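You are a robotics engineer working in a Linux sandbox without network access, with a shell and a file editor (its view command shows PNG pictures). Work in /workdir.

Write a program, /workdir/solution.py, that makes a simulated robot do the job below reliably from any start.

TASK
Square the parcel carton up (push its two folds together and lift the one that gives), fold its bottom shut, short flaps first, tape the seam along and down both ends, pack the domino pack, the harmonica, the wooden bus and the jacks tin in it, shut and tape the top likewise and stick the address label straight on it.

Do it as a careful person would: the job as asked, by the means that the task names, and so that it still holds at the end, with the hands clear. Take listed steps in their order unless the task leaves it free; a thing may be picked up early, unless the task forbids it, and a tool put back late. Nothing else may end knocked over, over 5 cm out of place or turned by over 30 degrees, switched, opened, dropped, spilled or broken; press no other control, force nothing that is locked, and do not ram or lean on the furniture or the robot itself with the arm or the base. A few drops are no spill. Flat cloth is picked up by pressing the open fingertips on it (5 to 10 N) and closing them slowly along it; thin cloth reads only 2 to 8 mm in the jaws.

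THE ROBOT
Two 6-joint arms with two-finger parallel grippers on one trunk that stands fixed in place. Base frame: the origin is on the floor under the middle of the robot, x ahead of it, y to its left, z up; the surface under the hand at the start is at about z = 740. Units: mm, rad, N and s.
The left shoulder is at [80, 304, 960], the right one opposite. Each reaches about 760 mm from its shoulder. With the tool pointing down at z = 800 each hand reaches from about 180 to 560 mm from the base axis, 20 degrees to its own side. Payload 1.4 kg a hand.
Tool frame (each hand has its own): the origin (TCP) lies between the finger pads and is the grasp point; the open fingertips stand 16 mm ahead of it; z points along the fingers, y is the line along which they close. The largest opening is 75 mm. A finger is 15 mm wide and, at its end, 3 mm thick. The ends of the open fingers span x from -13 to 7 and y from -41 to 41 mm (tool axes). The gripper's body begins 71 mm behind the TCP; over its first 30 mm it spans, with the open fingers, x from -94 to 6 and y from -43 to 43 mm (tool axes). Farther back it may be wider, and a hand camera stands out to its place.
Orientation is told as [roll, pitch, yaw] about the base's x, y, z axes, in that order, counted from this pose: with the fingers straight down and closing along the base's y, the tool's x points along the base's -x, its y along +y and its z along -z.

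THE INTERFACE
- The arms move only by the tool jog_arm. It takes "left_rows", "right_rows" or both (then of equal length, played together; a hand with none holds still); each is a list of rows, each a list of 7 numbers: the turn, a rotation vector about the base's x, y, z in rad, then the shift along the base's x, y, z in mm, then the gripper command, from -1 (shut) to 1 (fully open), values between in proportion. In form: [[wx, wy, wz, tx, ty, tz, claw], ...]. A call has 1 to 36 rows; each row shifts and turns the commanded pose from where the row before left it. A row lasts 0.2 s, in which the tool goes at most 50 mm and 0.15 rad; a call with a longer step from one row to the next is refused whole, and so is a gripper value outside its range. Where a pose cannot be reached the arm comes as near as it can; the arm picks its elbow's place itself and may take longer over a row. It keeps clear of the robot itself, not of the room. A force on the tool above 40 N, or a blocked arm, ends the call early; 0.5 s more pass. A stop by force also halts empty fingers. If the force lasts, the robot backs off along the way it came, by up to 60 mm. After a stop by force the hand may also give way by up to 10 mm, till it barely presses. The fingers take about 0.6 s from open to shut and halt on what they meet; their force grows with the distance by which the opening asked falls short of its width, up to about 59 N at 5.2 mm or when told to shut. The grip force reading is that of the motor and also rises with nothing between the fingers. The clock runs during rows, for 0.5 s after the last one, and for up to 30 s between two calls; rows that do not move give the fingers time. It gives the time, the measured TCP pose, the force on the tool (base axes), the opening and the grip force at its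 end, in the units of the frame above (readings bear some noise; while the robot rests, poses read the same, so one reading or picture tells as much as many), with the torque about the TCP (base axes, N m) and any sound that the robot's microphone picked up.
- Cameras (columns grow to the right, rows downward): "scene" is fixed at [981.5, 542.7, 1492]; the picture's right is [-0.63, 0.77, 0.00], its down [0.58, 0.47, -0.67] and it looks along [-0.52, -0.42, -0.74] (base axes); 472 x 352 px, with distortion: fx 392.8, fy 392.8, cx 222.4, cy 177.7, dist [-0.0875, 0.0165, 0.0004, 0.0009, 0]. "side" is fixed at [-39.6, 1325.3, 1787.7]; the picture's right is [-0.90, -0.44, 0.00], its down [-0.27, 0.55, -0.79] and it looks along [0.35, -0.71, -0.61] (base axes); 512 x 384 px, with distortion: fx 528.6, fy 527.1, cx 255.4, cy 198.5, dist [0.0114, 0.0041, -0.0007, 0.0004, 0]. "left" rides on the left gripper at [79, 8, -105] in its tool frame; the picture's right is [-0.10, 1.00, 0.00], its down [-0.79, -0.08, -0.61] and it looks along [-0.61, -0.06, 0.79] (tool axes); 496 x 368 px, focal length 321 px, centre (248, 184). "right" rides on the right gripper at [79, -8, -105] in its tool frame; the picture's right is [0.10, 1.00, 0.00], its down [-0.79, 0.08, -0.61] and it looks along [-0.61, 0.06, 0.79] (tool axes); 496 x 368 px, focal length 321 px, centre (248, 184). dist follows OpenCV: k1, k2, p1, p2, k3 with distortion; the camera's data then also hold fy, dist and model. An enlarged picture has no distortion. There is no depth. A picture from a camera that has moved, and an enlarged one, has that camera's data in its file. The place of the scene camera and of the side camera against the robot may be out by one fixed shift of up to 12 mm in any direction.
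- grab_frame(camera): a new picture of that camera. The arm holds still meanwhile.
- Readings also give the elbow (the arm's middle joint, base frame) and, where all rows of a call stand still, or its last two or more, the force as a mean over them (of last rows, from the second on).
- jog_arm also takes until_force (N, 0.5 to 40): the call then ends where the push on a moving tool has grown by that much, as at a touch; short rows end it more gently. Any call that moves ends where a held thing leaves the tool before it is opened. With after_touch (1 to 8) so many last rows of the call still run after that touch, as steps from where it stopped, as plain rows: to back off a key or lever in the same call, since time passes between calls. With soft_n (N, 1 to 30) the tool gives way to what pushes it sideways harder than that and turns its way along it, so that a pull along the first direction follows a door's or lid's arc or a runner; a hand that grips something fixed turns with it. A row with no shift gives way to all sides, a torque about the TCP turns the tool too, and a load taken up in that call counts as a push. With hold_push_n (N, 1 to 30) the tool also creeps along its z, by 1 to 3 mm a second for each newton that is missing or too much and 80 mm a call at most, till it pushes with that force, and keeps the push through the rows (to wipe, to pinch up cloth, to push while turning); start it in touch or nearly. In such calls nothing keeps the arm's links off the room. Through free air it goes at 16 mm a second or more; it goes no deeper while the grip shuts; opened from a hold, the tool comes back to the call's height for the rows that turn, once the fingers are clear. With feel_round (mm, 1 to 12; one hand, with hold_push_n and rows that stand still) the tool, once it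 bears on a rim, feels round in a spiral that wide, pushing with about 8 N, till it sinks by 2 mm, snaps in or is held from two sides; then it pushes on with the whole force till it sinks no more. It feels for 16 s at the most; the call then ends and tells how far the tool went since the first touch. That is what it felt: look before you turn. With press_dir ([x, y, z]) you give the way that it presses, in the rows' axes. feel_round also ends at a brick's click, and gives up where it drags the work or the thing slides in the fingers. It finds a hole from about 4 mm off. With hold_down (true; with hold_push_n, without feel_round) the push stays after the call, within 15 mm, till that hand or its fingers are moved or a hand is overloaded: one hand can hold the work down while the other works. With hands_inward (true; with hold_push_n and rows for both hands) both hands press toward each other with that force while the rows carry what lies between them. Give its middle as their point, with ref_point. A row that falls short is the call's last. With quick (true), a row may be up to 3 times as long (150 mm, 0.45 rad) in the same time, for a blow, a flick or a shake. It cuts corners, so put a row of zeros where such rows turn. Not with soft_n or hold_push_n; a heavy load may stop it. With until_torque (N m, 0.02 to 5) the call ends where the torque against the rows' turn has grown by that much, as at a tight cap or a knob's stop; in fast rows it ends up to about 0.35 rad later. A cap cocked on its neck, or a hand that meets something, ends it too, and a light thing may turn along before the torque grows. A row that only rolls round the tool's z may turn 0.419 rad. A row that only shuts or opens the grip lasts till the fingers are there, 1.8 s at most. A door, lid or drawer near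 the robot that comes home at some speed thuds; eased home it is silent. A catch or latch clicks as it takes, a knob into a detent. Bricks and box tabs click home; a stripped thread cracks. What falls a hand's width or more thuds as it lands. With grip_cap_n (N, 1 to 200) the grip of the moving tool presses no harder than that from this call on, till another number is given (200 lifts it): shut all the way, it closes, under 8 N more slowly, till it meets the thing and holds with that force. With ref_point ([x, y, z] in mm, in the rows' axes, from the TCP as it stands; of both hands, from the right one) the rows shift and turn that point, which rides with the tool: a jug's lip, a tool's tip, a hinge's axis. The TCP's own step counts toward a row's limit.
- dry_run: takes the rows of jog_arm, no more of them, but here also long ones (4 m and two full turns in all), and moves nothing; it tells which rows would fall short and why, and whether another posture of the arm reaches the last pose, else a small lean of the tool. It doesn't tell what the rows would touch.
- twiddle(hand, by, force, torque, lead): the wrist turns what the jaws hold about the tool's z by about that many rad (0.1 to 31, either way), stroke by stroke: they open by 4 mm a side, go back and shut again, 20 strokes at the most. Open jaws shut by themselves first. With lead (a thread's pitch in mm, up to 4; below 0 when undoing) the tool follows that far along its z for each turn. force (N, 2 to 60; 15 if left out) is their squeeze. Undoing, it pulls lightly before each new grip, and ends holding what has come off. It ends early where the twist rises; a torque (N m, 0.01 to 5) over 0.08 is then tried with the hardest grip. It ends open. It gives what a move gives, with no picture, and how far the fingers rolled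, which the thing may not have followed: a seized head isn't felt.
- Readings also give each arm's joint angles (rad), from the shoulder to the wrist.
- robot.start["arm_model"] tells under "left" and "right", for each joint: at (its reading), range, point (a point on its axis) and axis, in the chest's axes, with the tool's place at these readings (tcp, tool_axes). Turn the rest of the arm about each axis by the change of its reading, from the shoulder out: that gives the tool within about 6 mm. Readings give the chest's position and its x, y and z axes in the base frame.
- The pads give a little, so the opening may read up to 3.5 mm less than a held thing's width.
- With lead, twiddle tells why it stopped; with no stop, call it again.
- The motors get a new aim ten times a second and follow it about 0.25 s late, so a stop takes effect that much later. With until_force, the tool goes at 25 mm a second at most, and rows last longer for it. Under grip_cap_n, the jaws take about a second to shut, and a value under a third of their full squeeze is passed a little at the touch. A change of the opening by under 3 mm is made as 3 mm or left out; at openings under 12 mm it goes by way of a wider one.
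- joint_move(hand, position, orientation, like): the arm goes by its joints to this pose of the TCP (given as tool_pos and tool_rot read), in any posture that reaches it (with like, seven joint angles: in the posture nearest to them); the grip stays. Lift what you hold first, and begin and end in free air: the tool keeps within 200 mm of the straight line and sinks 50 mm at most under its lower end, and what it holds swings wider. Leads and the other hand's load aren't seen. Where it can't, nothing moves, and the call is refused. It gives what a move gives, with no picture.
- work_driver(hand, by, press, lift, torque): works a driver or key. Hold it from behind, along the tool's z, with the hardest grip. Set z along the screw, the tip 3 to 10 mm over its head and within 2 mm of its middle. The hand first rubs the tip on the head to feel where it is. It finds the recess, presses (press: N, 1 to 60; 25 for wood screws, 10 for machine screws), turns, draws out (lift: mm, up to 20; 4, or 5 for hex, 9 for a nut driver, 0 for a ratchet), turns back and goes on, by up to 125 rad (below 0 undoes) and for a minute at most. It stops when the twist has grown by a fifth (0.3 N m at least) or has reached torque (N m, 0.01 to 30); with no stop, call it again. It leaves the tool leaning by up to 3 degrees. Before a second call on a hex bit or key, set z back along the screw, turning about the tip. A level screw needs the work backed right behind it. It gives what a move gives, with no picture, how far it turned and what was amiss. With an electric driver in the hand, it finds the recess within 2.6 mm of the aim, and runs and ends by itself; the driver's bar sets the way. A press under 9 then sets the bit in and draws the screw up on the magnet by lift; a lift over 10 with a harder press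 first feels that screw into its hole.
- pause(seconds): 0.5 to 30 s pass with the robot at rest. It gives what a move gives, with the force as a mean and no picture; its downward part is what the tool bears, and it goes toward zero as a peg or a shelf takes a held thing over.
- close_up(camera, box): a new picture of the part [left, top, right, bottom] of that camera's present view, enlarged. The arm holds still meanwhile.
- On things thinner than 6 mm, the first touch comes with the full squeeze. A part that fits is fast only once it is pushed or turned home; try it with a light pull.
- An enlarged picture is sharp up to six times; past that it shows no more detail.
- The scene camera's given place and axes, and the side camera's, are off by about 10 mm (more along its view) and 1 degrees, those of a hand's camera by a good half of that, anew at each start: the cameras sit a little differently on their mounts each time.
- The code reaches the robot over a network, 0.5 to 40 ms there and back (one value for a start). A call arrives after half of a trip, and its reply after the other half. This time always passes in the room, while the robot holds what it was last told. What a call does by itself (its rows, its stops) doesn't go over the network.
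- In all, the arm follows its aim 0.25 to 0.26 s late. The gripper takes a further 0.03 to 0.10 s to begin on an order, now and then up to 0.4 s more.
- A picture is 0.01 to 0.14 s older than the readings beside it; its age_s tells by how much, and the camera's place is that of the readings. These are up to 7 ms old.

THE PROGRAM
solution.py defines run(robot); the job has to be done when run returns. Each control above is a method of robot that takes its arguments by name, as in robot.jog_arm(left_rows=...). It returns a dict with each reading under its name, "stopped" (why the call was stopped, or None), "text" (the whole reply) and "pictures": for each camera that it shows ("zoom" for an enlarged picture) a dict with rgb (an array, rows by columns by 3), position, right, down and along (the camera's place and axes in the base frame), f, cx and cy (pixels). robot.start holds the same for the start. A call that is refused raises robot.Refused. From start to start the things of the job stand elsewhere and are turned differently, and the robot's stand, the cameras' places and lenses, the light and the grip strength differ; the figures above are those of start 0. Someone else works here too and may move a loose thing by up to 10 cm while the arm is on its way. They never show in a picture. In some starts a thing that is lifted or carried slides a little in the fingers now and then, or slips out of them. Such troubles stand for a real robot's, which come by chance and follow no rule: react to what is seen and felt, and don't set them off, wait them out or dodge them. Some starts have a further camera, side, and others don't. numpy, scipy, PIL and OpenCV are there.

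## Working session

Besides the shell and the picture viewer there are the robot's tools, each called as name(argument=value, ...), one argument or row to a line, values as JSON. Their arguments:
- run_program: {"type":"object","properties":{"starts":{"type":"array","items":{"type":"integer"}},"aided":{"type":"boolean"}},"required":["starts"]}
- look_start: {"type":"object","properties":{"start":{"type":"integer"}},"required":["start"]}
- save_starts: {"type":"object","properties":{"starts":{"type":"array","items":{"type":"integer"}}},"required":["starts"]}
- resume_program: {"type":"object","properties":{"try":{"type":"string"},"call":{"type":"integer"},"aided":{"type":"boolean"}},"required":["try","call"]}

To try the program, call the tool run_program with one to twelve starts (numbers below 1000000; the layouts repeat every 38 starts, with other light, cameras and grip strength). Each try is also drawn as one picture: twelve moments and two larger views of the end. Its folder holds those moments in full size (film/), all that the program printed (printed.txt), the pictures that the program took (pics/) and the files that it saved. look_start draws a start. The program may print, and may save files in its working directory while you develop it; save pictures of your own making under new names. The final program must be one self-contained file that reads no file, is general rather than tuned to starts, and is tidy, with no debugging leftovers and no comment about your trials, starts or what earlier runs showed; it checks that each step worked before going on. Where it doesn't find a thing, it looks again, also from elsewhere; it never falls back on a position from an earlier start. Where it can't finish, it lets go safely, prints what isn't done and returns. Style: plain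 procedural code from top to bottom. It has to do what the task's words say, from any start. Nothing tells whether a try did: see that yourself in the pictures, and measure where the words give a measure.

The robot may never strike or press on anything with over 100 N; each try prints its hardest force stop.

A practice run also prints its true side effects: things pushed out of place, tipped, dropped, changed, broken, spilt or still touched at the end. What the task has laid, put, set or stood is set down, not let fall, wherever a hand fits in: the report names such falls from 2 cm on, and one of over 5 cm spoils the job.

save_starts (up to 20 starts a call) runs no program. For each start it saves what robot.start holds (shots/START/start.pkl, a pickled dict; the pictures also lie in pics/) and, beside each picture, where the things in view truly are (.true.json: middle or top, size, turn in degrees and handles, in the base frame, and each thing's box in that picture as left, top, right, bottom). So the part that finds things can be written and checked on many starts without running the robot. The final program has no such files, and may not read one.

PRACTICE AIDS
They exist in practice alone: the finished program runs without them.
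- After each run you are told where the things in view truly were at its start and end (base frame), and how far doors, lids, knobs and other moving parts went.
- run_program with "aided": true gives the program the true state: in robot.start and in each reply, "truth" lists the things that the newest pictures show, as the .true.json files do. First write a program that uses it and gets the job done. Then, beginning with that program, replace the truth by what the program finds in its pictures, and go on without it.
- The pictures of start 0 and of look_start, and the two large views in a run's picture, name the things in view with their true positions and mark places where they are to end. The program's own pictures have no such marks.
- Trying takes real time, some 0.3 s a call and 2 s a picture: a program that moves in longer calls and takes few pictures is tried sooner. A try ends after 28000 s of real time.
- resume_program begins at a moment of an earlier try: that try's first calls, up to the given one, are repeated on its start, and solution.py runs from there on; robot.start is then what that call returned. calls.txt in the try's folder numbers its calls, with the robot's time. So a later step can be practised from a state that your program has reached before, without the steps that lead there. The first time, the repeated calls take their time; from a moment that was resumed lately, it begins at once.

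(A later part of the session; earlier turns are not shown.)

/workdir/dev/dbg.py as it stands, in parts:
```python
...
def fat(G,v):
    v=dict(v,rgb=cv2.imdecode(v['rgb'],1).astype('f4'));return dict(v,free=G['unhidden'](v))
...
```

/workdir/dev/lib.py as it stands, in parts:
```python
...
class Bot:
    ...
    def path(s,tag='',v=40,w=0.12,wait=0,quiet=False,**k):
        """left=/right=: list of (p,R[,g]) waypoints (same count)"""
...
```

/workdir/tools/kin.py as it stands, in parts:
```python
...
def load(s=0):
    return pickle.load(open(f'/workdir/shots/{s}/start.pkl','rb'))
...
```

```bash
cd /workdir; ls runs/098_start104/pics | tail -8; cat /tmp/hg2.py | head -30; cat src/p2_camera.py
```

```text
182_zoom.json
182_zoom.png
185_left.json
185_left.png
186_zoom.json
186_zoom.png
187_zoom.json
187_zoom.png
import sys,glob,pickle,re,os;sys.path.insert(0,'/workdir/dev')
from dbg import *
G=load();rows=[];vec=G['vec']
for f in sorted(glob.glob('/workdir/runs/09[2-7]*/rep/*held_gun.pkl')):
    n=int(os.path.basename(f)[:3]);run=f.split('/')[3]
    if glob.glob(f'/workdir/runs/{run}/rep/{n-2:03d}_held_gun.pkl'): continue
    R=pickle.load(open(f,'rb'));S=R['state'];m,Q=S['in hand']
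    if not R['views'] or 'red tape gun' not in R['T']: continue
    g=gauge(G,R['all'],S['board']);P=lambda c:g(dict(centre=c,yaw=0))[0];t=R['T']['red tape gun']
    p,Rt=R['views'][0]['tool'];c=P(t['centre']);h=P(t['handles'][0]);zz=(Rt@Q)[:,2]
    ec=(c-(p+Rt@m))@zz;eh=(h-(p+Rt@(m+Q@vec(-93.5,-17.3,0))))@zz
    tilt=t['tilt']-np.degrees(np.arccos((Rt@Q)[2,2]))
    rows.append((round(float(R['found'][2]),1),run[:3]+'_'+run[9:],n,round(float(ec),1),round(float(eh),1),round(float(tilt),1),round(float(ec+(ec-eh)*1.5),1)))
rows.sort();A=np.array([[r[0],*r[3:]] for r in rows]);print(len(A),'off z, centre, handle, tilt, roller');print(np.percentile(A,[0,5,25,50,75,95,100],axis=0).round(1))
for r in rows:
    if r[0]>3.4 or r[0]<-1.5 or abs(r[-1])>6: print(r)


# ---------------------------------------------------------------- pictures

def place_camera(view, errors):
    """The view with its camera's true place and axes; errors[9:] is the shift and turn of its mount."""
    p, R = corrected(view["hand"], view["joints"], view["torques"], errors)
    offset, turned = view["mount"]
    return dict(view, tool=(p, R), eye=p + R @ (offset + errors[9:12]), axes=R @ rot(errors[12:15]) @ turned)


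def project(view, points):
    """Pixel places and depths of points."""
    seen = (points - view["eye"]) @ view["axes"]
    return view["centre"] + view["focal"] * seen[..., :2] / np.maximum(seen[..., 2:], 1), seen[..., 2]


def sample(image, pixels, outside=0):
    flat = pixels.astype(np.float32).reshape(-1, pixels.shape[-2], 2)
    values = cv2.remap(image, flat, None, cv2.INTER_LINEAR, borderValue=(outside,) * 3)
    return values.reshape(pixels.shape[:-1] + image.shape[2:])


def rays_through(view, pixels):
    ones = np.ones(pixels.shape[:-1] + (1,))
    return np.concatenate([(pixels - view["centre"]) / view["focal"], ones], -1) @ view["axes"].T


def unhidden(view):
    """1 where the picture shows the room, 0 where the robot is in the way."""
    p, R = view["tool"]
    own = view["own"][view["own"][:, 2] > -100]
    balls = np.vstack([np.column_stack([p + own[:, :3] @ R.T, own[:, 3] + 3]), view["other"] + vec(0, 0, 0, 14)])
    height, width = view["rgb"].shape[:2]
    rays = rays_through(view, np.dstack(np.meshgrid(np.arange(1.5, width, 4), np.arange(1.5, height, 4))))
    rays /= np.linalg.norm(rays, axis=2, keepdims=True)
    offsets = balls[:, :3] - view["eye"]
    free = (rays @ offsets.T < np.sqrt(np.abs((offsets ** 2).sum(1) - balls[:, 3] ** 2))).all(2)
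    return cv2.resize(cv2.morphologyEx(free.astype(np.float32), cv2.MORPH_OPEN, np.ones((5, 5))), (width, height))


def make_view(hand, picture):
    p, R = read_pose(hand)
    q, other = joints_for(hand, p, R)[0], OTHER[hand]
    turned = axes(picture["right"], picture["down"], picture["along"])
    view = dict(hand=hand, joints=q, torques=weight_torques(hand, q), rgb=picture["rgb"].astype(np.float32),
                focal=picture["f"], centre=vec(picture["cx"], picture["cy"]) - 0.5,
                mount=(R.T @ (picture["position"] - p), R.T @ turned), own=hand_balls(hand, jaw_width(hand)),
                other=arm_balls(other, present_joints(other), hand_balls(other, jaw_width(other))))
    view = place_camera(view, state["errors"][hand])
    return dict(view, free=unhidden(view))


def snapshot(hand):
    return make_view(hand, command("grab_frame", camera=hand)["pictures"][hand])


def vantage(hand, target, distance, toward, steep, others=()):
    """Joint angles from which the hand's camera sees the target, about so far off and in about that direction."""
    offset, turned = state["mount"][hand]
    sight = unit(turned @ vec(0, -0.2, 1))
    across = unit(Y - sight * sight[1])
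    in_tool, here, options = axes(sight, across, cross(sight, across)), present_joints(hand), []
    for aside in np.arange(-1.6, 1.61, 0.4):
        for slope in np.clip(steep + vec(-0.4, -0.2, 0, 0.2), 0.3, 1.5):
            facing = rot(Z * (toward + aside)) @ rot(Y * slope)
            for roll in np.arange(-2, 2.1, 0.5):
                R = facing @ rot(X * roll) @ in_tool.T
                for scale in (0.8, 1, 1.2):
                    q, margin = motor_joints(hand, (target - facing[:, 0] * distance * scale - R @ offset, R))
                    cost = (aside * np.cos(slope)) ** 2 + 2 * (slope - steep) ** 2 + 3 * (scale - 1) ** 2
                    if margin > 0.12:
                        options.append((cost + 0.02 * norm(q - here) ** 2, *q))
    boxes, tool = obstacles(), tool_balls(hand)
    for option in sorted(options):
        q = vec(*option[1:])
        if clearance(hand, q, tool, boxes) > 25 and all(balls_gap(arm_balls(hand, q, tool), other) > 70 for other in others):
            return q
    raise RuntimeError(f"the {hand} camera cannot be aimed at {target.round()}")


def look(targets, distance, toward=1.2, steep=0.95):
    """Views of the hands' targets; each hand looks inward by `toward` from straight ahead."""
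    goals, taken = {}, [arm_balls(hand, present_joints(hand), tool_balls(hand)) for hand in HANDS if hand not in targets]
    for hand, target in targets.items():
        state["opening"][hand] = state["opening"][hand] if state["holding"][hand] else FULL_OPENING
        goals[hand] = vantage(hand, target, distance, -SIDE[hand] * toward, steep, taken)
        taken.append(arm_balls(hand, goals[hand], tool_balls(hand)))
    travel_joints(goals)
    return [snapshot(hand) for hand in targets]


def ground_grid(x_range, y_range, z, cell):
    xs, ys = np.meshgrid(np.arange(*x_range, cell), np.arange(*y_range, cell), indexing="ij")
    return np.stack([xs, ys, np.full(xs.shape, z)], -1).astype(float)


def evidence(views, images, points):
    """Sum over the views of their images at the points, and how many views see each point."""
    total, count = 0, 0
    for view, image in zip(views, images):
        pixels, depth = project(view, points)
        seen = sample(view["free"], pixels) * (depth > 30)
        total, count = total + seen * sample(image, pixels), count + seen
    return total, count


def first_hits(view, pixels, boxes):
    """For each pixel the number of the stacked box that it shows, -1 for none."""
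    middles, Rs, halves = boxes
    start, way = (view["eye"] - middles)[:, None] @ Rs, rays_through(view, pixels)[None] @ Rs + 1e-12
    one, two = (-halves[:, None] - start) / way, (halves[:, None] - start) / way
    enter, leave = np.minimum(one, two).max(2), np.maximum(one, two).min(2)
    enter = np.where((enter < leave) & (enter > 0), enter, np.inf)
    return np.where(np.isinf(enter.min(0)), -1, enter.argmin(0))


def edge_marks(solid, spacing):
    """Marks along all edges of a solid: box number, place in that box's half sizes, and the edge's axis."""
    marks = []
    for number, (_, _, half) in enumerate(solid):
        for axis in range(3):
            count = int(2 * half[axis] / spacing + 0.4)
            for along in (np.arange(count) + 0.5) / max(count, 1) * 2 - 1:
                marks += [(number, *np.roll([along, a, b], axis), axis) for a in (-1, 1) for b in (-1, 1)]
    marks = np.array(marks)
    return marks[:, 0].astype(int), marks[:, 1:4], marks[:, 4].astype(int)


def mark_points(boxes, numbers, places):
    middles, Rs, halves = boxes
    return middles[numbers] + (Rs[numbers] @ (places * halves[numbers])[..., None])[..., 0]


def outline(view, solid, others, marks):
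    """The marks on a solid's outline: box numbers, places, pixels, outward normals and the box of `others` behind."""
    numbers, places, axis = marks
    boxes = stack(solid + others)
    points = mark_points(boxes, numbers, places)
    pixels, depth = project(view, points)
    along = project(view, points + boxes[1][numbers, :, axis])[0] - pixels
    normals = along[:, ::-1] * vec(1, -1) / (np.linalg.norm(along, axis=1)[:, None] + 1e-9)
    keep = (depth > 30) & (sample(view["free"], pixels) > 0.9)
    numbers, places, pixels, normals = numbers[keep], places[keep], pixels[keep], normals[keep]
    one, two = (first_hits(view, pixels + s * 0.3 * normals, boxes) for s in (-1, 1))
    swap = two == numbers
    inner, outer = np.where(swap, two, one), np.where(swap, one, two)
    keep = (inner == numbers) & ((outer < 0) | (outer >= len(solid)))
    normals = np.where(swap[:, None], -normals, normals)
    return [part[keep] for part in (numbers, places, pixels, normals, np.maximum(outer - len(solid), -1))]


def find_edges(view, signal, pixels, normals, reach):
    """Along each normal, where the signal drops from above to below zero: the pixel, and whether there is one."""
    if not len(pixels):
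        return pixels, np.zeros(0, bool)
    steps = np.arange(-reach - 4, reach + 4.1, 0.5)
    line = pixels[:, None] + steps[None, :, None] * normals[:, None]
    sideways = (normals[:, ::-1] * vec(1, -1))[:, None]
    profile = sum(sample(signal, line + k * sideways) for k in (-1.5, 0, 1.5)) / 3
    sums, at, rows = np.cumsum(profile, 1), np.arange(8, len(steps) - 8), np.arange(len(pixels))
    contrast = np.minimum(sums[:, at - 1] - sums[:, at - 7], sums[:, at] - sums[:, at + 6]) / 6
    drop = profile[:, at - 2] - profile[:, at + 2]
    free = sample(view["free"], line)
    usable = (contrast > 0.1) & (free[:, at - 6] > 0.9) & (free[:, at + 6] > 0.9)
    worth = np.where(usable, drop * (1 - 0.4 * np.abs(steps[at]) / reach), 0)
    best = np.clip(worth.argmax(1), 1, len(at) - 2)
    before, peak, after = (drop[rows, best + k] for k in (-1, 0, 1))
    fine = np.clip(0.25 * (before - after) / np.minimum(before - 2 * peak + after, -1e-6), -0.5, 0.5)
    return pixels + (steps[at][best] + fine)[:, None] * normals, worth[rows, best] > 0.2


def warmth(view):
    """About 1 on card and -1 on the green board."""
    red, green = view["rgb"][..., 0], view["rgb"][..., 1]
    return 8 * (red - green) / (red + green + 20)
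```

View /workdir/runs/098_start104/pics/185_left.png

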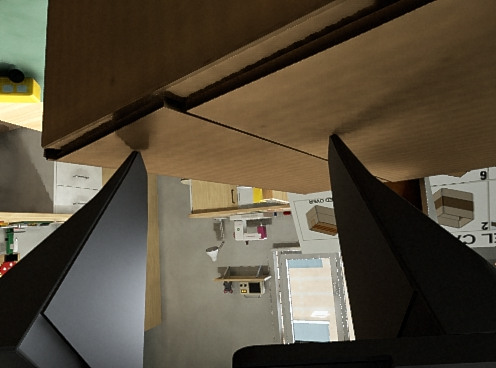

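```bash
cd /workdir; OMP_NUM_THREADS=1 timeout 300 python3 /tmp/hg2.py; cat src/p4_things.py
```

```text
110 off z, centre, handle, tilt, roller
[[ -3.6 -14.2  -4.2  -1.  -29.3]
 [ -1.6  -3.8  -2.7  -0.6  -8.6]
 [  0.   -1.3  -0.5  -0.3  -2.3]
 [  1.4  -0.3   0.3   0.1  -1. ]
 [  3.2   0.7   1.6   0.5   0.1]
 [  6.4   4.    5.3   2.9   3.3]
 [  7.7   6.4   7.    4.4   5.4]]
(-3.6, '094_90', 161, 0.4, -0.4, -0.5, 1.7)
(-2.6, '093_71', 355, 1.6, 1.8, 0.4, 1.3)
(-2.4, '093_71', 406, 1.7, 1.9, 0.4, 1.4)
(-1.9, '094_81', 369, -0.8, -0.5, 0.4, -1.2)
(-1.6, '094_80', 143, -2.4, -2.1, 0.1, -3.0)
(-1.6, '094_81', 154, -2.7, -3.0, 0.1, -2.3)
(0.3, '092_45', 139, -14.2, -4.2, 4.4, -29.3)
(3.5, '096_96', 148, -1.1, -0.2, -0.0, -2.4)
(3.5, '096_98', 326, 0.4, 0.9, 0.1, -0.3)
(3.6, '093_50', 375, 0.5, 0.2, -0.2, 0.8)
(3.6, '094_77', 389, -0.2, 0.2, -0.4, -0.8)
(3.9, '093_67', 148, 2.6, 2.1, 0.4, 3.4)
(4.1, '093_40', 451, 1.4, 2.3, 0.5, 0.1)
(4.1, '096_98', 136, 1.2, 2.3, 0.2, -0.5)
(4.2, '093_40', 399, 2.1, 2.7, -0.3, 1.2)
(4.3, '097_104', 138, -0.7, -0.5, -0.0, -1.0)
(4.4, '093_40', 190, 0.9, 1.7, 0.7, -0.4)
(4.7, '096_94', 340, -3.5, 1.6, 2.8, -11.2)
(4.7, '097_79', 408, 1.3, 5.5, 2.6, -5.0)
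(5.3, '093_50', 152, 2.9, 3.5, -0.1, 2.0)
(5.3, '096_79', 154, 1.7, 5.5, 3.2, -3.9)
(5.5, '094_86', 399, -0.4, 0.5, -0.7, -1.8)
(5.5, '097_104', 331, -0.4, 0.7, 0.5, -2.1)
(6.1, '096_90', 445, -0.9, -1.2, 0.1, -0.5)
(6.7, '096_97', 150, -3.8, 1.8, 3.0, -12.1)
(6.7, '097_100', 167, 3.8, 5.1, 0.7, 1.8)
(6.8, '096_90', 229, -1.4, -0.6, -0.1, -2.7)
(7.1, '094_87', 352, -4.5, 1.6, 3.1, -13.6)
(7.6, '093_46', 156, -3.8, 3.3, 3.6, -14.5)
(7.7, '096_76', 158, -5.6, 0.3, 3.3, -14.3)


# ---------------------------------------------------------------- finding things

# Ranges of log(red / green), log(blue / green) and log brightness, counted from the carton's colour.
COLOURS = {"card": ((-0.06, 0.15), (-0.2, 0.06), (-9, 0.3)), "shaded card": ((-0.04, 0.6), (-0.7, 0.06), (-9, -0.45)),
           "board": ((-0.8, -0.33), (0.08, 0.42), (-9, 9)),
           "wood": ((-0.2, -0.04), (0.03, 0.22), (-0.3, 9)), "blue": ((-9, -0.35), (0.55, 9), (-9, 9)),
           "red": ((0.2, 9), (0.0, 9), (-9, 9)), "deep red": ((0.7, 9), (-9, 9), (-9, 9)),
           "yellow": ((-0.35, -0.03), (-9, -0.1), (-9, 9)),
           "lit yellow": ((-0.35, -0.17), (-9, 0.17), (0.25, 9)), "deep yellow": ((-0.35, 0.18), (-9, -0.65), (-9, 9)),
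           "tape": ((-9, 9), (-9, -0.25), (-9, 9)),
           "orange": ((0.0, 9), (-9, -0.12), (-9, 9)), "steel": ((-0.3, -0.12), (0.19, 0.5), (-1.5, 9)),
           "white": ((-0.34, -0.12), (0.24, 0.55), (0.0, 9)), "black": ((-0.36, -0.1), (0.27, 0.7), (-9, -0.5))}
# The things to pack: their size, the colours of their upper part, and that part's size.
ITEMS = {"domino pack": (vec(90, 46, 28), ["blue"], vec(90, 46, 28)), "jacks tin": (vec(52, 52, 28), ["red"], vec(52, 52, 28)),
         "wooden bus": (vec(80, 32, 30), ["yellow", "lit yellow", "deep yellow"], vec(79, 25, 24)),
         "harmonica": (vec(102, 28, 20), ["steel"], vec(90, 25, 5))}
FEEDER, LABEL = vec(118, 120, 75), vec(100, 76, 0.4)
ROLL, ROLLER, ROLLER_RADIUS, GUN_HALF_WIDTH = vec(38, 11, 0), vec(142, -51, 0), 11.5, 29
CORNERS = vec(*[(i, j, k) for i in (-1, 1) for j in (-1, 1) for k in (-1, 1)])


def silhouette(view, solid):
    """1 where the picture would show the solid."""
    middles, Rs, halves = stack(solid)
    pixels, depths = project(view, middles[:, None] + (CORNERS * halves[:, None]) @ Rs.transpose(0, 2, 1))
    mask = np.zeros(view["free"].shape, np.uint8)
    for corners in (pixels[depths.min(1) > 15] * 16).astype(np.int32):
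        cv2.fillConvexPoly(mask, cv2.convexHull(corners), 1, cv2.LINE_8, 4)
    return mask


def log_colours(view):
    red, green, blue = np.log(cv2.GaussianBlur(view["rgb"], (3, 3), 0.6) + 6).transpose(2, 0, 1)
    return np.dstack([red - green, blue - green, green])


def learn_colours(views, flat, board):
    """Each camera's colour of card, and how strongly it tells the board from that."""
    for hand in HANDS:
        on_card, on_board = [], []
        for view in (view for view in views if view["hand"] == hand):
            colours, free, card = log_colours(view), view["free"] > 0.9, silhouette(view, flat) > 0
            on_card.append(colours[free & card])
            on_board.append(colours[free & ~card & (silhouette(view, board) > 0) & (warmth(view) < 0)])
        card = np.median(np.vstack(on_card), 0)
        strength = norm((np.median(np.vstack(on_board), 0) - card)[:2]) / 0.55
        state["colour"][hand] = card, vec(strength, strength, 1)


def coloured(view, names):
    """From 0 to 1, how well each pixel has one of these colours."""
    if "tints" not in view:
        card, strength = state["colour"][view["hand"]]
        view["tints"] = ((log_colours(view) - card) / strength).astype(np.float32)
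    fits = []
    for name in names:
        low, high = np.array(COLOURS[name], np.float32).T
        fits.append(np.minimum(view["tints"] - low, high - view["tints"]).min(2))
    return np.clip(np.max(fits, 0) / 0.05 + 0.5, 0, 1)


def signal(view, own, around=("board", "wood"), hidden_by=()):
    """1 on a thing's own colours, -1 on those round it, 0 where the picture does not tell."""
    inside = coloured(view, own)
    image = (inside - coloured(view, around) * (1 - inside)) * view["free"]
    covering = [box for name in hidden_by for box in state["solids"].get(name, [])]
    return image * (1 - cv2.dilate(silhouette(view, covering), np.ones((5, 5)))) if covering else image


def covered(views, images, solid):
    """The sum of the views' images over the solid's silhouettes."""
    masks = [silhouette(view, solid) for view in views]
    return sum(cv2.mean(image, mask)[0] * cv2.countNonZero(mask) for image, mask in zip(images, masks))


def likeness(views, signals, solid):
    """The signals' mean on the solid: near 1 where it is truly there."""
    return covered(views, signals, solid) / (covered(views, [view["free"] for view in views], solid) + 300)


def fit_shape(views, signals, shape, guess, spread, rounds=16):
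    """The figures for which shape(figures) covers most of the signals, and their likeness."""
    chance, size = np.random.default_rng(0), len(guess)
    middle, scatter, best = np.zeros(size), np.eye(size), np.zeros(size)
    for _ in range(rounds):
        trials = np.vstack([best, chance.multivariate_normal(middle, scatter, 8 * size + 16)])
        worth = [covered(views, signals, shape(guess + trial * spread)) - 3 * trial @ trial for trial in trials]
        elite = trials[np.argsort(worth)[::-1][:len(trials) // 5]]
        scatter = 0.35 * scatter + 0.65 * (elite - middle).T @ (elite - middle) / len(elite)
        middle, best = elite.mean(0), elite[0]
    figures = guess + middle * spread
    return figures, likeness(views, signals, shape(figures))


def search_map(views, signals, z, half, near=None):
    """The best place and yaw, on or just off the board, for a level rectangle at height z."""
    x, y, _ = state["board"]
    grid = ground_grid((x - 290, x + 260), (y - 560, y + 560), z, 4)
    if near is not None:
        grid = ground_grid((near[0] - 190, near[0] + 190), (near[1] - 190, near[1] + 190), z, 4)
    total, count = evidence(views, signals, grid)
    inside = (np.abs(grid[..., :2] - (x - 25, y)) < BOARD_HALF[:2] + (15, 50)).all(-1)
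    return best_rectangle((total / (count + 0.7) + 0.25) * inside - 0.25, grid, half, 8, np.arange(0, np.pi, 0.15))


def item_shape(name, middle, R, part=0):
    """A thing as a solid: all of it, or with part = 2 its coloured part."""
    half = ITEMS[name][part] / 2
    middle = middle + R[:, 2] * (ITEMS[name][0][2] / 2 - half[2])
    return drum(middle, R, half[0], half[2]) if name == "jacks tin" else [(middle, R, half)]


def beyond_board(spots):
    return (np.abs((spots[..., :2] - state["board"][:2]) @ rot(Z * state["board"][2])[:2, :2]) - BOARD_HALF[:2]).max(-1)


def item_solid(name, x, y, yaw, part=0):
    """A thing that lies on the board, or on the table beside it."""
    ground = BOARD_TOP - np.interp(beyond_board(vec(x, y)), (-3, 15), (0, 2 * BOARD_HALF[2]))
    return item_shape(name, vec(x, y, ground + ITEMS[name][0][2] / 2), rot(Z * yaw), part)


def gun_solid(middle, R, nose=True):
    """The tape gun: x runs from the handle to the roller, z along the roller."""
    solid = [(middle + R @ vec(x, -17.5, 0), R, vec(21.5, 11.5, 16)) for x in (-131.5, -88.5, -45.5)]
    solid += drum(middle + R @ ROLL, R, 54, 25)
    if nose:
        solid += [(middle + R @ vec(112, -36, 0), R @ rot(Z * -0.5), vec(42, 18, GUN_HALF_WIDTH)),
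                  (middle + R @ ROLL, R, vec(22, 22, GUN_HALF_WIDTH))]
    return solid


def lying_gun(x, y, yaw, nose=True):
    return gun_solid(vec(x, y, BOARD_TOP + GUN_HALF_WIDTH), rot(Z * yaw), nose)


def feeder_solid(x, y, yaw):
    return [(vec(x, y, BOARD_TOP + FEEDER[2] / 2), rot(Z * yaw), FEEDER / 2)]


def label_solid(x, y, yaw, z=BOARD_TOP + FEEDER[2]):
    return [(vec(x, y, z), rot(Z * yaw), LABEL / 2)]


def item_signal(name, view):
    """The signal of a thing; what looks like the table's wood in front of the board is glare on the bus."""
    colours, hiding, (height, width) = ITEMS[name][1], ("gun", "feeder", "label", "carton"), view["free"].shape
    rays = rays_through(view, np.dstack(np.meshgrid(np.arange(width), np.arange(height))))
    spots = view["eye"] + rays * (view["eye"][2] - BOARD_TOP) / np.maximum(-rays[..., 2:], 1e-3)
    return np.where((beyond_board(spots) < -6) & (name == "wooden bus"),
                    signal(view, colours + ["wood"], ["board"], hiding), signal(view, colours, hidden_by=hiding))


def see_item(name, views, near=None):
    size, _, seen = ITEMS[name]
    signals = [item_signal(name, view) for view in views]
    guess = search_map(views, signals, BOARD_TOP + size[2], seen[:2] / 2, near)
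    figures, quality = fit_shape(views, signals, lambda f: item_solid(name, *f, 2), guess, vec(5, 5, 0.12))
    solid = item_solid(name, *figures, 2)
    wider = [(middle, R, half + vec(14, 14, 0)) for middle, R, half in solid]
    rim, rim_area = (covered(views, images, wider) - covered(views, images, solid)
                     for images in (signals, [view["free"] for view in views]))
    return figures, quality * (rim < -0.14 * rim_area)


def see_gun(views):
    def signals(own, around=("board", "wood")):
        return [signal(view, own, around, ["carton"]) for view in views]

    hub = search_map(views, [a + 0.6 * b for a, b in zip(signals(["orange"], ["board"]), signals(["red"], ["wood"]))],
                     BOARD_TOP + 54, vec(47, 47))
    yaws = np.arange(-np.pi, np.pi, 0.04)
    handles = vec(*hub[:2], BOARD_TOP + 45) + np.array([[rot(Z * yaw) @ vec(x, -28, 0) for x in range(-185, -70, 8)]
                                                        for yaw in yaws])
    total, count = evidence(views, signals(["red"]), handles)
    yaw = yaws[(total / (count + 0.7)).sum(1).argmax()]
    guess = vec(*(hub[:2] - (rot(Z * yaw) @ ROLL)[:2]), yaw)
    return fit_shape(views, signals(["red", "orange"]), lambda f: lying_gun(*f, nose=False), guess, vec(6, 6, 0.06))


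def see_label(views):
    signals = [signal(view, ["white"], ["board", "wood", "black"]) for view in views]
    guess = search_map(views, signals, BOARD_TOP + FEEDER[2], LABEL[:2] / 2)
    figures, quality = fit_shape(views, signals, lambda f: label_solid(*f), guess, vec(4, 4, 0.08))
    return vec(*figures[:2], wrap(figures[2], np.pi)), quality
```

```bash
cd /workdir; grep -n -B14 -A8 -m1 '!!' runs/097_start90/log.txt | cut -c1-200; echo; sed -n '/=== .*turn the carton over/,/=== .*pack the/p' runs/097_start79/log.txt | cut -c1-220
```

```text
130-  [152] l l [351. -89. 932.] F[-1. -0.  6.] w75.0 
131-  [153] l l [346. -80. 916.] F[ 0. -2. 19.] w75.0 
132-  [154] r r [ 299. -264.  943.] F[-0. -0.  1.] w75.0 
133-[155] gun q0.82 [ 328.2 -252.6    0. ]
134-  [156] r r [ 281. -269.  822.] F[0. 0. 0.] w54.9 
135-  [157] r r [ 282. -271.  807.] F[ 1. -1.  1.] w54.9 
136-[158] gun q0.79 at [ 334.9 -254.9] 0.3 err [10.6 -1.5] -0.6 tilt 0
137-  [159] r r [ 275. -270.  760.] F[-2. -0.  4.] w54.9 
138-  [160] r r [ 279. -271.  759.] F[-1.  0.  5.] w21.8 
139-  [161] r r [ 276. -272.  787.] F[ 2. -1. -5.] w21.8 
140-  [162] r r [ 310. -272.  775.] F[-2. -1. -3.] w21.8 
141-  [163] r r [ 318. -271.  774.] F[-2. -1. -4.] w21.8 
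142-  [164] r r [ 316. -271.  758.] F[-1. -2. 11.] w21.8 
143-  [165] r r [ 315. -272.  758.] F[ 0.  0. -1.] w29.4 stopped in row 1 (right hand): the force on the tool passed its limit at 40 N (the readings are from after the stop); the commanded pose is now
144:!! [165] Could not tape the bottom: stopped in row 1 (right hand): the force on the tool passed its limit at 40 N (the readings are from after the stop); the commanded pose is now the measured one
145-  [166] l l [357. -92. 929.] F[ 0. -2.  5.] w75.0 
146-  [167] l l [ 362. -115. 1056.] F[ 1. -2. -1.] w75.0 
147-  [168] r r [ 315. -271.  758.] F[-2. -0.  0.] w21.8 
148-  [169] r r [ 305. -272.  865.] F[ 1.  1. -6.] w21.8 
149-  [170] l l [ 365.  372. 1050.] F[3. 1. 1.] w75.0 
150-  [171] l l [ 341.  394. 1051.] F[2. 0. 1.] w75.0 
151-  [172] r r [ 332. -272.  817.] F[-1.  0. -3.] w21.8 
152-  [173] r r [ 322. -271.  808.] F[ 2. -1. -5.] w21.8 

=== [184] turn the carton over  t=529 real=725 cpu=35
  [185] lr l [382.  85. 904.] F[ 0. -1.  0.] w0.0 r [ 409. -224.  936.] F[-0.  1.  1.] w0.0 
  [186] lr l [367.  28. 835.] F[ 0. -0.  1.] w0.0 r [ 403. -190.  833.] F[-1.  1.  1.] w0.0 
  [187] lr l [369.  -2. 813.] F[-1.  1.  0.] w0.0 r [ 400. -165.  811.] F[ 2. -1. -0.] w0.0 
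  [188] lr l [372.  -7. 817.] F[-0.  8.  1.] w0.0 r [ 398. -160.  813.] F[ 3. -8.  0.] w0.0 
  [189] lr l [375. -14. 952.] F[-1.  1. -0.] w0.0 r [ 394. -153.  947.] F[-0. -1. -1.] w0.0 
  [190] lr l [328.  53. 952.] F[ 1. -0. -0.] w0.0 r [346. -85. 948.] F[ 3. -0.  1.] w0.0 
  [191] lr l [436.  74. 864.] F[-1.  0.  0.] w0.0 r [455. -51. 890.] F[-1. -0. 22.] w0.0 
  [192] lr l [435.  81. 855.] F[-1. -0. -0.] w0.0 r [457. -54. 889.] F[-0.  2. 23.] w0.0 
  [193] lr l [431. 112. 854.] F[ 1. -0. -1.] w0.0 r [467. -85. 889.] F[-1. -0. 24.] w0.0 
  [194] lr l [ 289.  143. 1069.] F[ 0. -0.  0.] w74.8 r [ 287. -156. 1062.] F[1. 1. 0.] w74.5 
[196] carton q0.81 on flaps [336.7 -92.8] 3.6 sh 90.0 fl [90. 90. 72. 80.] | err [-1.9  1.6 74.1] -0.8 wz 1.00 TRUE sh 87.4 fl [92, -99, 90, 90]
!! [196] Could not turn the carton over: the carton has not turned over turn_up:126 require:24
  [197] l l [ 289.  143. 1069.] F[ 0.  0. -1.] w74.8 
  [198] l l [ 284.  174. 1165.] F[-0. -1. -2.] w74.8 
  [199] r r [ 287. -156. 1062.] F[ 1.  1. -0.] w74.5 
  [200] r r [ 281. -188. 1156.] F[ 0. -0. -0.] w74.5 
  [201] l l [ 347.  386. 1049.] F[-1. -1. -0.] w74.8 
  [202] r r [ 346. -388. 1054.] F[-0.  1. -1.] w74.5 
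  [203] lr l [ 275.   89. 1136.] F[ 1.  2. -1.] w74.8 r [ 288. -203. 1080.] F[0. 1. 0.] w74.5 
  [204] lr l [ 252.   69. 1146.] F[ 0. -1.  1.] w74.8 r [ 278. -189. 1082.] F[0. 0. 2.] w74.5 
[206] carton q0.85 on flaps [348.7 -92.7] 3.0 sh 96.8 fl [91. 90. 96. 78.] | err [10.1  1.7 74.2] -1.4 wz 1.00 TRUE sh 87.4 fl [92, -99, 90, -99]
  [207] lr l [322.  58. 916.] F[-0.  0.  1.] w0.0 r [ 348. -198.  941.] F[0. 0. 0.] w0.0 
  [208] lr l [314.  17. 832.] F[-0.  1.  2.] w0.0 r [ 324. -206.  833.] F[0. 1. 1.] w0.0 
  [209] lr l [312. -11. 812.] F[-1.  2.  2.] w0.0 r [ 323. -177.  813.] F[ 1. -1. -0.] w0.0 
  [210] lr l [314. -16. 815.] F[-1. 10.  3.] w0.0 r [ 322. -173.  814.] F[  1. -10.   2.] w0.0 
  [211] lr l [314. -14. 941.] F[-0.  6. -0.] w0.0 r [ 324. -172.  941.] F[ 0. -7. -3.] w0.0 
  [212] lr l [333.  75. 941.] F[ 0.  5. -0.] w0.0 r [339. -83. 940.] F[-1. -7. -0.] w0.0 
  [213] lr l [442.  80. 855.] F[-3.  6.  2.] w0.0 r [452. -75. 854.] F[-0. -4.  1.] w0.0 
  [214] lr l [444.  82. 854.] F[-1.  0.  1.] w0.0 r [454. -78. 853.] F[-2. -1.  0.] w0.0 
  [215] lr l [444. 111. 854.] F[ 0. -0. -0.] w0.0 r [ 456. -106.  851.] F[ 1.  0. -1.] w0.0 
  [216] lr l [ 287.  145. 1071.] F[ 1. -0.  0.] w74.8 r [ 286. -153. 1060.] F[ 1. -0. -0.] w74.8 
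[218] carton q0.85 on flaps [474.6  -2.4] -6.2 sh 96.8 fl [91. 90. 84. 14.] | err [66.8 -3.5  8. ] 82.1 wz -0.00 TRUE sh 87.4 fl [92, 91, 90, 90]
!! [218] Could not turn the carton over: the carton has not turned over turn_up:126 require:24
  [219] l l [ 287.  145. 1071.] F[1. 1. 0.] w74.8 
  [220] l l [ 282.  176. 1166.] F[ 1. -0.  1.] w74.8 
  [221] r r [ 286. -153. 1060.] F[ 0. -0.  0.] w74.8 
  [222] r r [ 281. -183. 1155.] F[-2.  2. -1.] w74.8 
  [223] l l [ 347.  386. 1049.] F[-2. -0. -1.] w74.8 
  [224] r r [ 347. -388. 1056.] F[ 1.  0. -0.] w74.8 
  [225] lr l [ 393.  152. 1152.] F[-1.  1. -2.] w74.8 r [ 334. -107. 1147.] F[-1. -1. -1.] w74.8 
[227] carton q0.75 on flaps [474.4  -5. ] -0.9 sh 93.0 fl [66. 94. 90.  3.] | err [66.6 -6.1  8. ] 87.3 wz -0.00 TRUE sh 87.4 fl [92, 91, 90, 90]
  [228] lr l [474. 127. 913.] F[-3.  1. -1.] w0.0 r [ 425. -154.  907.] F[-2.  1. -1.] w0.0 
  [229] lr l [447. 107. 834.] F[-1. -0.  1.] w0.0 r [ 443. -118.  833.] F[ 0. -1.  1.] w0.0 
  [230] lr l [444.  78. 812.] F[-1.  1.  1.] w0.0 r [441. -86. 813.] F[-1. -1.  0.] w0.0 
  [231] lr l [445.  74. 814.] F[-1.  7. -0.] w0.0 r [442. -81. 815.] F[-2. -7.  1.] w0.0 
  [232] lr l [446.  74. 939.] F[ 1.  6. -1.] w0.0 r [443. -81. 941.] F[-1. -6. -1.] w0.0  heard: thud
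  [233] lr l [337.  81. 938.] F[1. 5. 1.] w0.0 r [333. -77. 939.] F[ 2. -5.  1.] w0.0 
  [234] lr l [449.  78. 852.] F[-2.  5. -0.] w0.0 r [446. -77. 854.] F[-2. -4. -0.] w0.0 
  [235] lr l [451.  80. 851.] F[2. 0. 1.] w0.0 r [447. -80. 852.] F[ 1. -1.  0.] w0.0 
  [236] lr l [452. 109. 851.] F[ 2. -0. -1.] w0.0 r [ 448. -110.  852.] F[ 2.  1. -2.] w0.0 
  [237] lr l [ 289.  148. 1067.] F[ 0. -0. -1.] w75.1 r [ 285. -153. 1059.] F[ 0.  1. -0.] w75.1 
[239] carton q0.91 on bottom [433.5   3.6] -3.5 sh 93.0 fl [ 0.  0. -6. -2.] | err [ 2.1  2.2 -0.2] 0.4 wz 1.00 TRUE sh 87.4 fl [1, -2, -1, 1]
=== [239] pack the harmonica  t=697 real=920 cpu=48
```

```bash
cd /workdir; cat src/p7_pack.py; grep -v '^  \[' runs/097_start101/log.txt | cut -c1-170 | head -30; RAW=1 python3 tools/ov.py 3 0.66 097_101:38
```

```text
# ---------------------------------------------------------------- packing
# The things go side by side into the middle of the carton, clear of the sweep of its short flaps.
# Each has its hand, its place across the carton, that hand's lean, and the height that it stands on.

PACKING = {"harmonica": ("left", -47, -0.3, 0), "wooden bus": ("right", 40, 0.3, 0),
           "domino pack": ("left", -4, -0.05, 0), "jacks tin": ("left", -4, -0.1, 28)}
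CARTON_FLOOR = BOARD_TOP + 2 * CARD
OFF_MIDDLE = 8          # the fingers stand so far beyond the carton's middle when the hand fits its opening
SPARE = 23              # by so much the fingers open wider than a thing
SPOTS = {"left": ((-80, 370), (-110, 170), (30, 440), (0, 240), (-60, 0), (-170, 450), (100, 100)),
         "right": ((20, -420), (120, -400), (-110, -420), (-60, -200), (-60, 0), (100, -100))}


def note_item(name, figures):
    state["items"][name], state["solids"][name] = figures, item_solid(name, *figures)


def find_items(hand, names, first=()):
    """Look down on one spot after another until these things are found."""
    views, missing = [], list(names)
    for spot in [*first, *(state["board"][:2] + spot for spot in SPOTS[hand])]:
        views += look({hand: vec(*spot, BOARD_TOP)}, 360, 0, 1.3)
        for name in list(missing):
            found, quality = see_item(name, views)
            report(name, views, found, quality)
            if quality > 0.5:
                note_item(name, found)
                missing.remove(name)
        if not missing:
            return
    raise RuntimeError("the " + " and the ".join(missing) + " cannot be found")


def item_grasp(name, figures, turn, lean, pitch):
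    """The pose in which the fingers straddle a thing, a little off its middle unless it is round."""
    (middle, _, half), yaw, width = item_solid(name, *figures)[0], figures[2] + turn, ITEMS[name][0][1]
    height = max(middle[2] + half[2] - 14 - width / 2 * abs(lean), BOARD_TOP + 4 + (width + SPARE) / 2 * abs(lean))
    spot = vec(*middle[:2], height) + heading(yaw) * OFF_MIDDLE * (name != "jacks tin")
    return placing(spot, rot(Z * yaw) @ rot(X * lean) @ pointing(0, pitch))


def room_at_item(name, pose, boxes):
    hand, width = PACKING[name][0], ITEMS[name][0][1]
    return min(room_for(hand, raised(pose, 8), boxes, width + SPARE), room_for(hand, raised(pose, 8), boxes, width - 10),
               room_for(hand, backed_off(pose, 60), boxes, width + SPARE))


def best_way(name, figures):
    """Turn, lean and pitch of the best grasp: one with room enough, and if possible upright."""
    boxes = obstacles([name])
    turns = np.arange(0, 2 * np.pi, np.pi / 8 if name == "jacks tin" else np.pi)
    _, width, height = ITEMS[name][0]
    leans = np.linspace(-1, 1, 5) * (height - 13) / (width + SPARE / 2)        # both fingers still bear on its sides
    ways = [(turn, lean, pitch) for turn in turns for lean in leans for pitch in (0, 0.25, -0.25, 0.5, 0.75)]

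    def worth(way):
        room = room_at_item(name, item_grasp(name, figures, *way), boxes)
        return min(room, 12) + 4 * min(room - 4, 0) - 8 * abs(way[1]) - 28 * abs(way[2])

    return max(ways, key=worth)


def item_still_there(name):
    """Measure a thing anew from where its hand is, and seek it if it has gone."""
    hand, before = PACKING[name][0], state["items"][name]
    view = snapshot(hand)
    found, quality = see_item(name, [view], before)
    report(name, [view], found, quality)
    if quality < (0.1 if norm(found[:2] - before[:2]) < 8 else 0.4):
        move({hand: [within_reach(hand, backed_off(tool_pose(hand), 30))]})
        find_items(hand, [name], [before[:2]])
        return False
    found[2] = before[2] + wrap(found[2] - before[2], np.pi) * (name != "jacks tin")
    note_item(name, found)
    return norm(found[:2] - before[:2]) < 15 and abs(found[2] - before[2]) < 0.2


def take_item(name):
    """Grasp a thing and lift it; returns the turn, lean and pitch of the grasp."""
    hand, width = PACKING[name][0], ITEMS[name][0][1]
    park(OTHER[hand])
    for _ in range(6):
        way = state["way"] = best_way(name, state["items"][name])
        p, R = item_grasp(name, state["items"][name], *way)
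        hovers = within_reach(hand, (p + R @ vec(25, 0, -95), R)), backed_off((p, R), 60)
        hover = max(hovers, key=lambda pose: min(room_for(hand, pose, obstacles([name]), width + SPARE), 8))
        travel({hand: hover}, width + SPARE, skip=[name])
        if not item_still_there(name):
            continue
        grasp = item_grasp(name, state["items"][name], *way)
        move({hand: [within_reach(hand, backed_off(grasp, 80 if hover is hovers[0] else 60), 0.03)]}, 20)
        settle({hand: backed_off(grasp, 40)})
        if not item_still_there(name):
            continue
        grasp = item_grasp(name, state["items"][name], *way)
        if not move({hand: [backed_off(grasp, 28), grasp]}, 12, until_force=12):
            grip([hand], 0, 7, grip_cap_n=18)
            if 0.55 * width < jaw_width(hand) < width + 6:
                state["held"] = (state["solids"][name][0][0] - grasp[0]) @ grasp[1] * vec(1, 0, 1), DOWN @ rot(Y * way[2])
                pick_up(hand, name, grasp)
                move({hand: [backed_off(grasp, 60)]}, 20)
                return way
            grip([hand], width + SPARE)
        move({hand: [backed_off(grasp, 60)]})
    raise RuntimeError(f"the {name} cannot be taken")


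def setting_down(name, held, spot, R):
    """The pose with rotation R that has a thing, held so in the tool's frame, over the spot and down at its height."""
    middle, turned = held
    return placing(spot + Z * (np.abs((R @ turned)[2]) @ ITEMS[name][0] / 2), R, middle)


def release(name, pose, gap):
    hand = PACKING[name][0]
    move({hand: [backed_off(pose, 45), pose]}, 12, wait=1)
    require(jaw_width(hand) > 10, f"the {name} has slipped from the fingers")
    grip([hand], min(jaw_width(hand) + gap, FULL_OPENING))
    let_go(hand)


def set_aside(name):
    """Lay the held thing on a free part of its hand's side of the board, where it can be taken upright."""
    hand, (x, y, _), boxes = PACKING[name][0], state["board"], obstacles()
    others = obstacles(["table"])

    def laying(place):
        return setting_down(name, state["held"], vec(*place[:2], BOARD_TOP + 1.5), item_grasp(name, place, 0, *state["way"][1:])[1])

    def worth(place):
        balls = as_balls(item_solid(name, *place), (np.zeros(3), np.eye(3)))
        room = min((distances(balls[:, :3], others) - balls[:, 3]).min() / 2, SIDE[hand] * (balls[:, 1] - y).min() - 215,
                   room_at_item(name, item_grasp(name, place, 0, 0, 0), boxes))
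        return min(room, room_at_item(name, laying(place), boxes)) if room > 0 else room

    place = max((vec(x + ahead, y + SIDE[hand] * aside, yaw) for ahead in range(-135, 136, 30)
                 for aside in range(240, 421, 30) for yaw in np.arange(-2, 2.1, 0.5)),
                key=lambda place: min(worth(place), 15) - 0.01 * abs(place[0] - 380))
    travel({hand: backed_off(laying(place), 60)})
    settle({hand: backed_off(laying(place), 45)})
    release(name, laying(place), 20)
    note_item(name, place)
    move({hand: [backed_off(laying(place), 45)]}, 20)


def in_carton(name, place, held):
    """The pose that has the held thing in its place in the carton, as nearly as the hand fits the opening."""
    _, across, lean, height = PACKING[name]
    Q, along = rot(Z * place[2]), np.clip(0, *(OFF_MIDDLE - held[0][0] + vec(-4, 4)))
    return setting_down(name, held, vec(*place[:2], CARTON_FLOOR + height + 2) + Q @ vec(along, across, 0), Q @ rot(X * lean) @ DOWN)


def reach_to_pack(place):
    """The least margin to the joints' limits on the way into a carton that stands at this place."""
    return min(motor_joints(PACKING[name][0], backed_off(in_carton(name, place, (vec(OFF_MIDDLE, 0, 15), DOWN)), by))[1]
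               for name in PACKING for by in (0, 45))


def packing_place():
    x, y, _ = state["board"]
    return max((vec(max(375, x - 128) + ahead, y + aside, yaw) for ahead in (0, 15, 30) for aside in range(-110, 101, 15)
                for yaw in np.arange(-0.2, 0.31, 0.1)), key=reach_to_pack)


def put_in(name):
    """Lower the held thing into the open carton and let go of it."""
    hand, place = PACKING[name][0], carton_place()
    pose = in_carton(name, place, state["held"])
    above = within_reach(hand, backed_off(pose, 205 - PACKING[name][3]))
    entering = within_reach(hand, backed_off(pose, 105 - PACKING[name][3]), 0.05)
    travel({hand: above})
    settle({hand: entering}, 25)
    release(name, pose, 8)
    del state["items"][name]
    move({hand: [backed_off(pose, 45), entering, above]}, 22)
=== [0] look the table over  t=0 real=0 cpu=0
[32] survey q0.49 board [453.6  -6.    0. ] flat [454.7  -8.2   0. ]
=== [32] clear the board  t=61 real=54 cpu=6
[34] harmonica q0.84 at [312.6 255.8] 154.1 err [ 2.1 -4.7] 1.8 tilt 0
[34] domino pack q0.70 at [368.  399.6] 64.2 err [ 0.  -0.1] 0.9 tilt 0
[34] jacks tin q0.74 at [440.8 249.1] 94.3 err [ 1.3 -0.9] 82.1 tilt 0
[36] wooden bus q0.33 at [ 542.8 -446.7] 134.5 err [ 1.5 -3.1] 1.3 tilt 0
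[38] wooden bus q0.42 at [ 543.9 -444.5] 134.6 err [ 2.6 -0.9] 1.3 tilt 0
[40] wooden bus q0.42 at [ 543.5 -445.4] 133.1 err [ 2.2 -1.8] -0.2 tilt 0
[42] wooden bus q0.42 at [ 543.5 -445.4] 133.1 err [ 2.2 -1.8] -0.2 tilt 0
[44] wooden bus q0.42 at [ 543.5 -445.4] 133.1 err [ 2.2 -1.8] -0.2 tilt 0
[46] wooden bus q0.42 at [ 543.5 -445.4] 133.1 err [ 2.2 -1.8] -0.2 tilt 0
!! [46] Could not clear the board: the wooden bus cannot be found clear_board:45 find_items:33
[56] carton q0.96 lying [456.  -4.] 90.0 sh 3.4 fl [-1.  3. -2. -7.] | err [ 2.6  2.7 -1.2] -0.0 wz -0.00 TRUE sh 2.0 fl [0, -99, 0, 0]
[58] harmonica q0.30 at [378.7 395.5] 58.7 err [ 68.2 135. ] 86.5 tilt 0
[58] domino pack q0.70 at [369.7 399.6] 63.8 err [ 1.8 -0.1] 0.5 tilt 0
[58] jacks tin q0.73 at [443.8 248.3] 39.9 err [ 4.2 -1.7] 27.6 tilt 0
[60] harmonica q0.79 at [312.1 258.7] 152.5 err [ 1.6 -1.8] 0.3 tilt 0
[62] wooden bus q0.43 at [ 543.8 -446.1] 134.7 err [ 2.4 -2.4] 1.5 tilt 0
[64] wooden bus q0.47 at [ 544.6 -444.8] 134.1 err [ 3.2 -1.2] 0.9 tilt 0
[66] wooden bus q0.46 at [ 544.1 -445.1] 132.9 err [ 2.8 -1.5] -0.3 tilt 0
[68] wooden bus q0.46 at [ 544.1 -445.1] 132.9 err [ 2.8 -1.5] -0.3 tilt 0
[70] wooden bus q0.46 at [ 544.1 -445.1] 132.9 err [ 2.8 -1.5] -0.3 tilt 0
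[72] wooden bus q0.46 at [ 544.1 -445.1] 132.9 err [ 2.8 -1.5] -0.3 tilt 0
!! [72] Could not clear the board: the wooden bus cannot be found clear_board:45 find_items:33
[81] carton q0.96 lying [455.9  -2.4] 90.0 sh 3.7 fl [-0.  3. -2. -6.] | err [ 2.6  4.3 -0.7] -0.0 wz -0.00 TRUE sh 2.0 fl [0, -99, 0, 0]
[83] harmonica q0.30 at [379.5 396.8] 58.4 err [ 69.  136.4] 86.1 tilt 0
[83] domino pack q0.70 at [370.6 399.2] 63.3 err [ 2.6 -0.5] 0.1 tilt 0
[83] jacks tin q0.73 at [444.6 248.4] 42.5 err [ 5.1 -1.5] 30.3 tilt 0
[85] harmonica q0.81 at [312.9 258.6] 152.9 err [ 2.4 -1.9] 0.7 tilt 0
```

View /workdir/v/a.png

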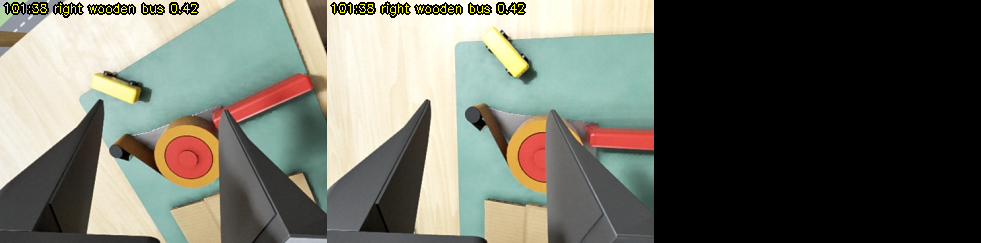

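```bash
cd /workdir; cat tools/ov.py; cat > /tmp/bus.py <<'E'
import sys;sys.path.insert(0,'/workdir/dev')
from dbg import *
G=load();R=pickle.load(open('/workdir/runs/097_start101/rep/038_wooden_bus.pkl','rb'));G['state'].update(R['state'])
for v in R['views']:
    v=fat(G,v);s=G['item_signal']('wooden bus',v);m=G['silhouette'](v,G['item_solid']('wooden bus',*R['found'],2))>0
    print(np.percentile(v['tints'][m],[10,30,50,70,90],axis=0).round(2).tolist(),np.median(v['rgb'][m],0),s[m].mean())
    w=np.median(v['tints'][20:60,10:40].reshape(-1,3),0);print('wood',w.round(2).tolist(),G['state']['colour']['right'])
E
python3 /tmp/bus.py; cat /tmp/it.py | head -30; RAW=1 python3 tools/ov.py 4 0.5 097_79:196 097_79:218
```

```text
"""python tools/ov.py cols scale RUN_START:CALL[:i,j] ... : views of reports with the found solid"""
import sys;sys.path.insert(0,'/workdir/dev');sys.path.insert(0,'/workdir/tools')
from dbg import *;from mont import mont
G=load();ims=[];lab=[]
for a in sys.argv[3:]:
    a=a.split(':');r,s=a[0].split('_')
    for f in sorted(glob.glob(f'/workdir/runs/{r}_start{s}/rep/{int(a[1]):03d}_*.pkl')):
        R=pickle.load(open(f,'rb'));S=R['state'];G['state'].update(S);t=R['tag'];fd=R['found']
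        for i,v in enumerate(R['views']):
            if len(a)>2 and str(i) not in a[2].split(','): continue
            v=fat(G,v);p,Q=v['tool']
            sol={'carton':lambda:G['carton_solid'](S['carton'][0],fd),'flat':lambda:G['flat_solid'](*fd),'gun':lambda:G['lying_gun'](*fd),'label':lambda:G['label_solid'](*fd),
                 'held gun':lambda:G['gun_solid'](p+Q@S['in hand'][0],Q@S['in hand'][1])}.get(t,lambda:G['item_solid'](t,*fd) if t in G['ITEMS'] else fd if isinstance(fd,list) else [])()
            ims.append(overlay(G,v,[sol] if not os.environ.get('RAW') else []));lab.append(f'{s}:{a[1]} {v["hand"]} {t} {R["q"]:.2f}')
mont(ims,'/workdir/v/a.png',int(sys.argv[1]),float(sys.argv[2]),lab)
[[-0.27, -0.63, -0.47], [-0.15, -0.18, 0.12], [-0.15, -0.07, 0.36], [-0.13, 0.01, 0.37], [-0.03, 0.11, 0.38]] [253. 248. 167.] 0.31410536
wood [-0.20999999344348907, 0.41999998688697815, -0.10999999940395355] (array([ 0.1, -0.3,  5.2], dtype=float32), array([0.8, 0.8, 1. ]))
[[-0.17, -0.56, 0.08], [-0.17, -0.23, 0.38], [-0.17, -0.1, 0.39], [-0.16, 0.03, 0.39], [-0.09, 0.17, 0.39]] [255. 254. 168.] 0.55790395
wood [-0.14000000059604645, 0.2800000011920929, 0.3499999940395355] (array([ 0.1, -0.3,  5.2], dtype=float32), array([0.8, 0.8, 1. ]))
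import sys,glob,pickle,re,os;sys.path.insert(0,'/workdir/dev')
from dbg import *
from multiprocessing import Pool
G=load()
def variant(mode):
    def see_item(name, views, near=None):
        size, colours, seen = G['ITEMS'][name];vec=G['vec'];S=G['state']
        signals=[]
        for v in views:
            a=G['signal'](v, colours, hidden_by=("gun", "feeder", "label", "carton"))
            if mode:
                b=G['signal'](v, colours+(['wood'] if mode==2 and name=='wooden bus' else []),['board'], hidden_by=("gun", "feeder", "label", "carton"))
                inside=cv2.erode(sil(v,G['board_solid'](*S['board'])),np.ones((9,9)))
                a=np.where(inside>0,b,a)
            signals.append(a)
        guess = G['search_map'](views, signals, G['BOARD_TOP'] + size[2], seen[:2] / 2, near)
        figures, quality = G['fit_shape'](views, signals, lambda f: G['item_solid'](name, *f, 2), guess, vec(5, 5, 0.12))
        solid = G['item_solid'](name, *figures, 2)
        wider = [(middle, R, half + vec(14, 14, 0)) for middle, R, half in solid]
        rim, rim_area = (G['covered'](views, images, wider) - G['covered'](views, images, solid) for images in (signals, [view["free"] for view in views]))
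        return figures, quality * (rim < -0.14 * rim_area)
    return see_item
def sil(v,solid):
    m,R,h=solid[0];cells=[(m+R@np.array([(i+.5)/3-1,(j+.5)/7-1,0])*1*0+R@(h*np.array([(i+.5)/3-1,(j+.5)/7-1,0])),R,h/[6,14,1]) for i in range(6) for j in range(14)]
    return G['silhouette'](v,cells)
def one(f):
    R=pickle.load(open(f,'rb'));G['state'].update(R['state']);t=R['tag'];S=G['state']
    if t not in R['T']: return None
    views=[fat(G,v) for v in R['views']]
    g=gauge(G,R['all'],S['board']);c,y=g(R['T'][t]);near=S['items'][t] if t in S['items'] and len(views)==1 else None;o=[]
```

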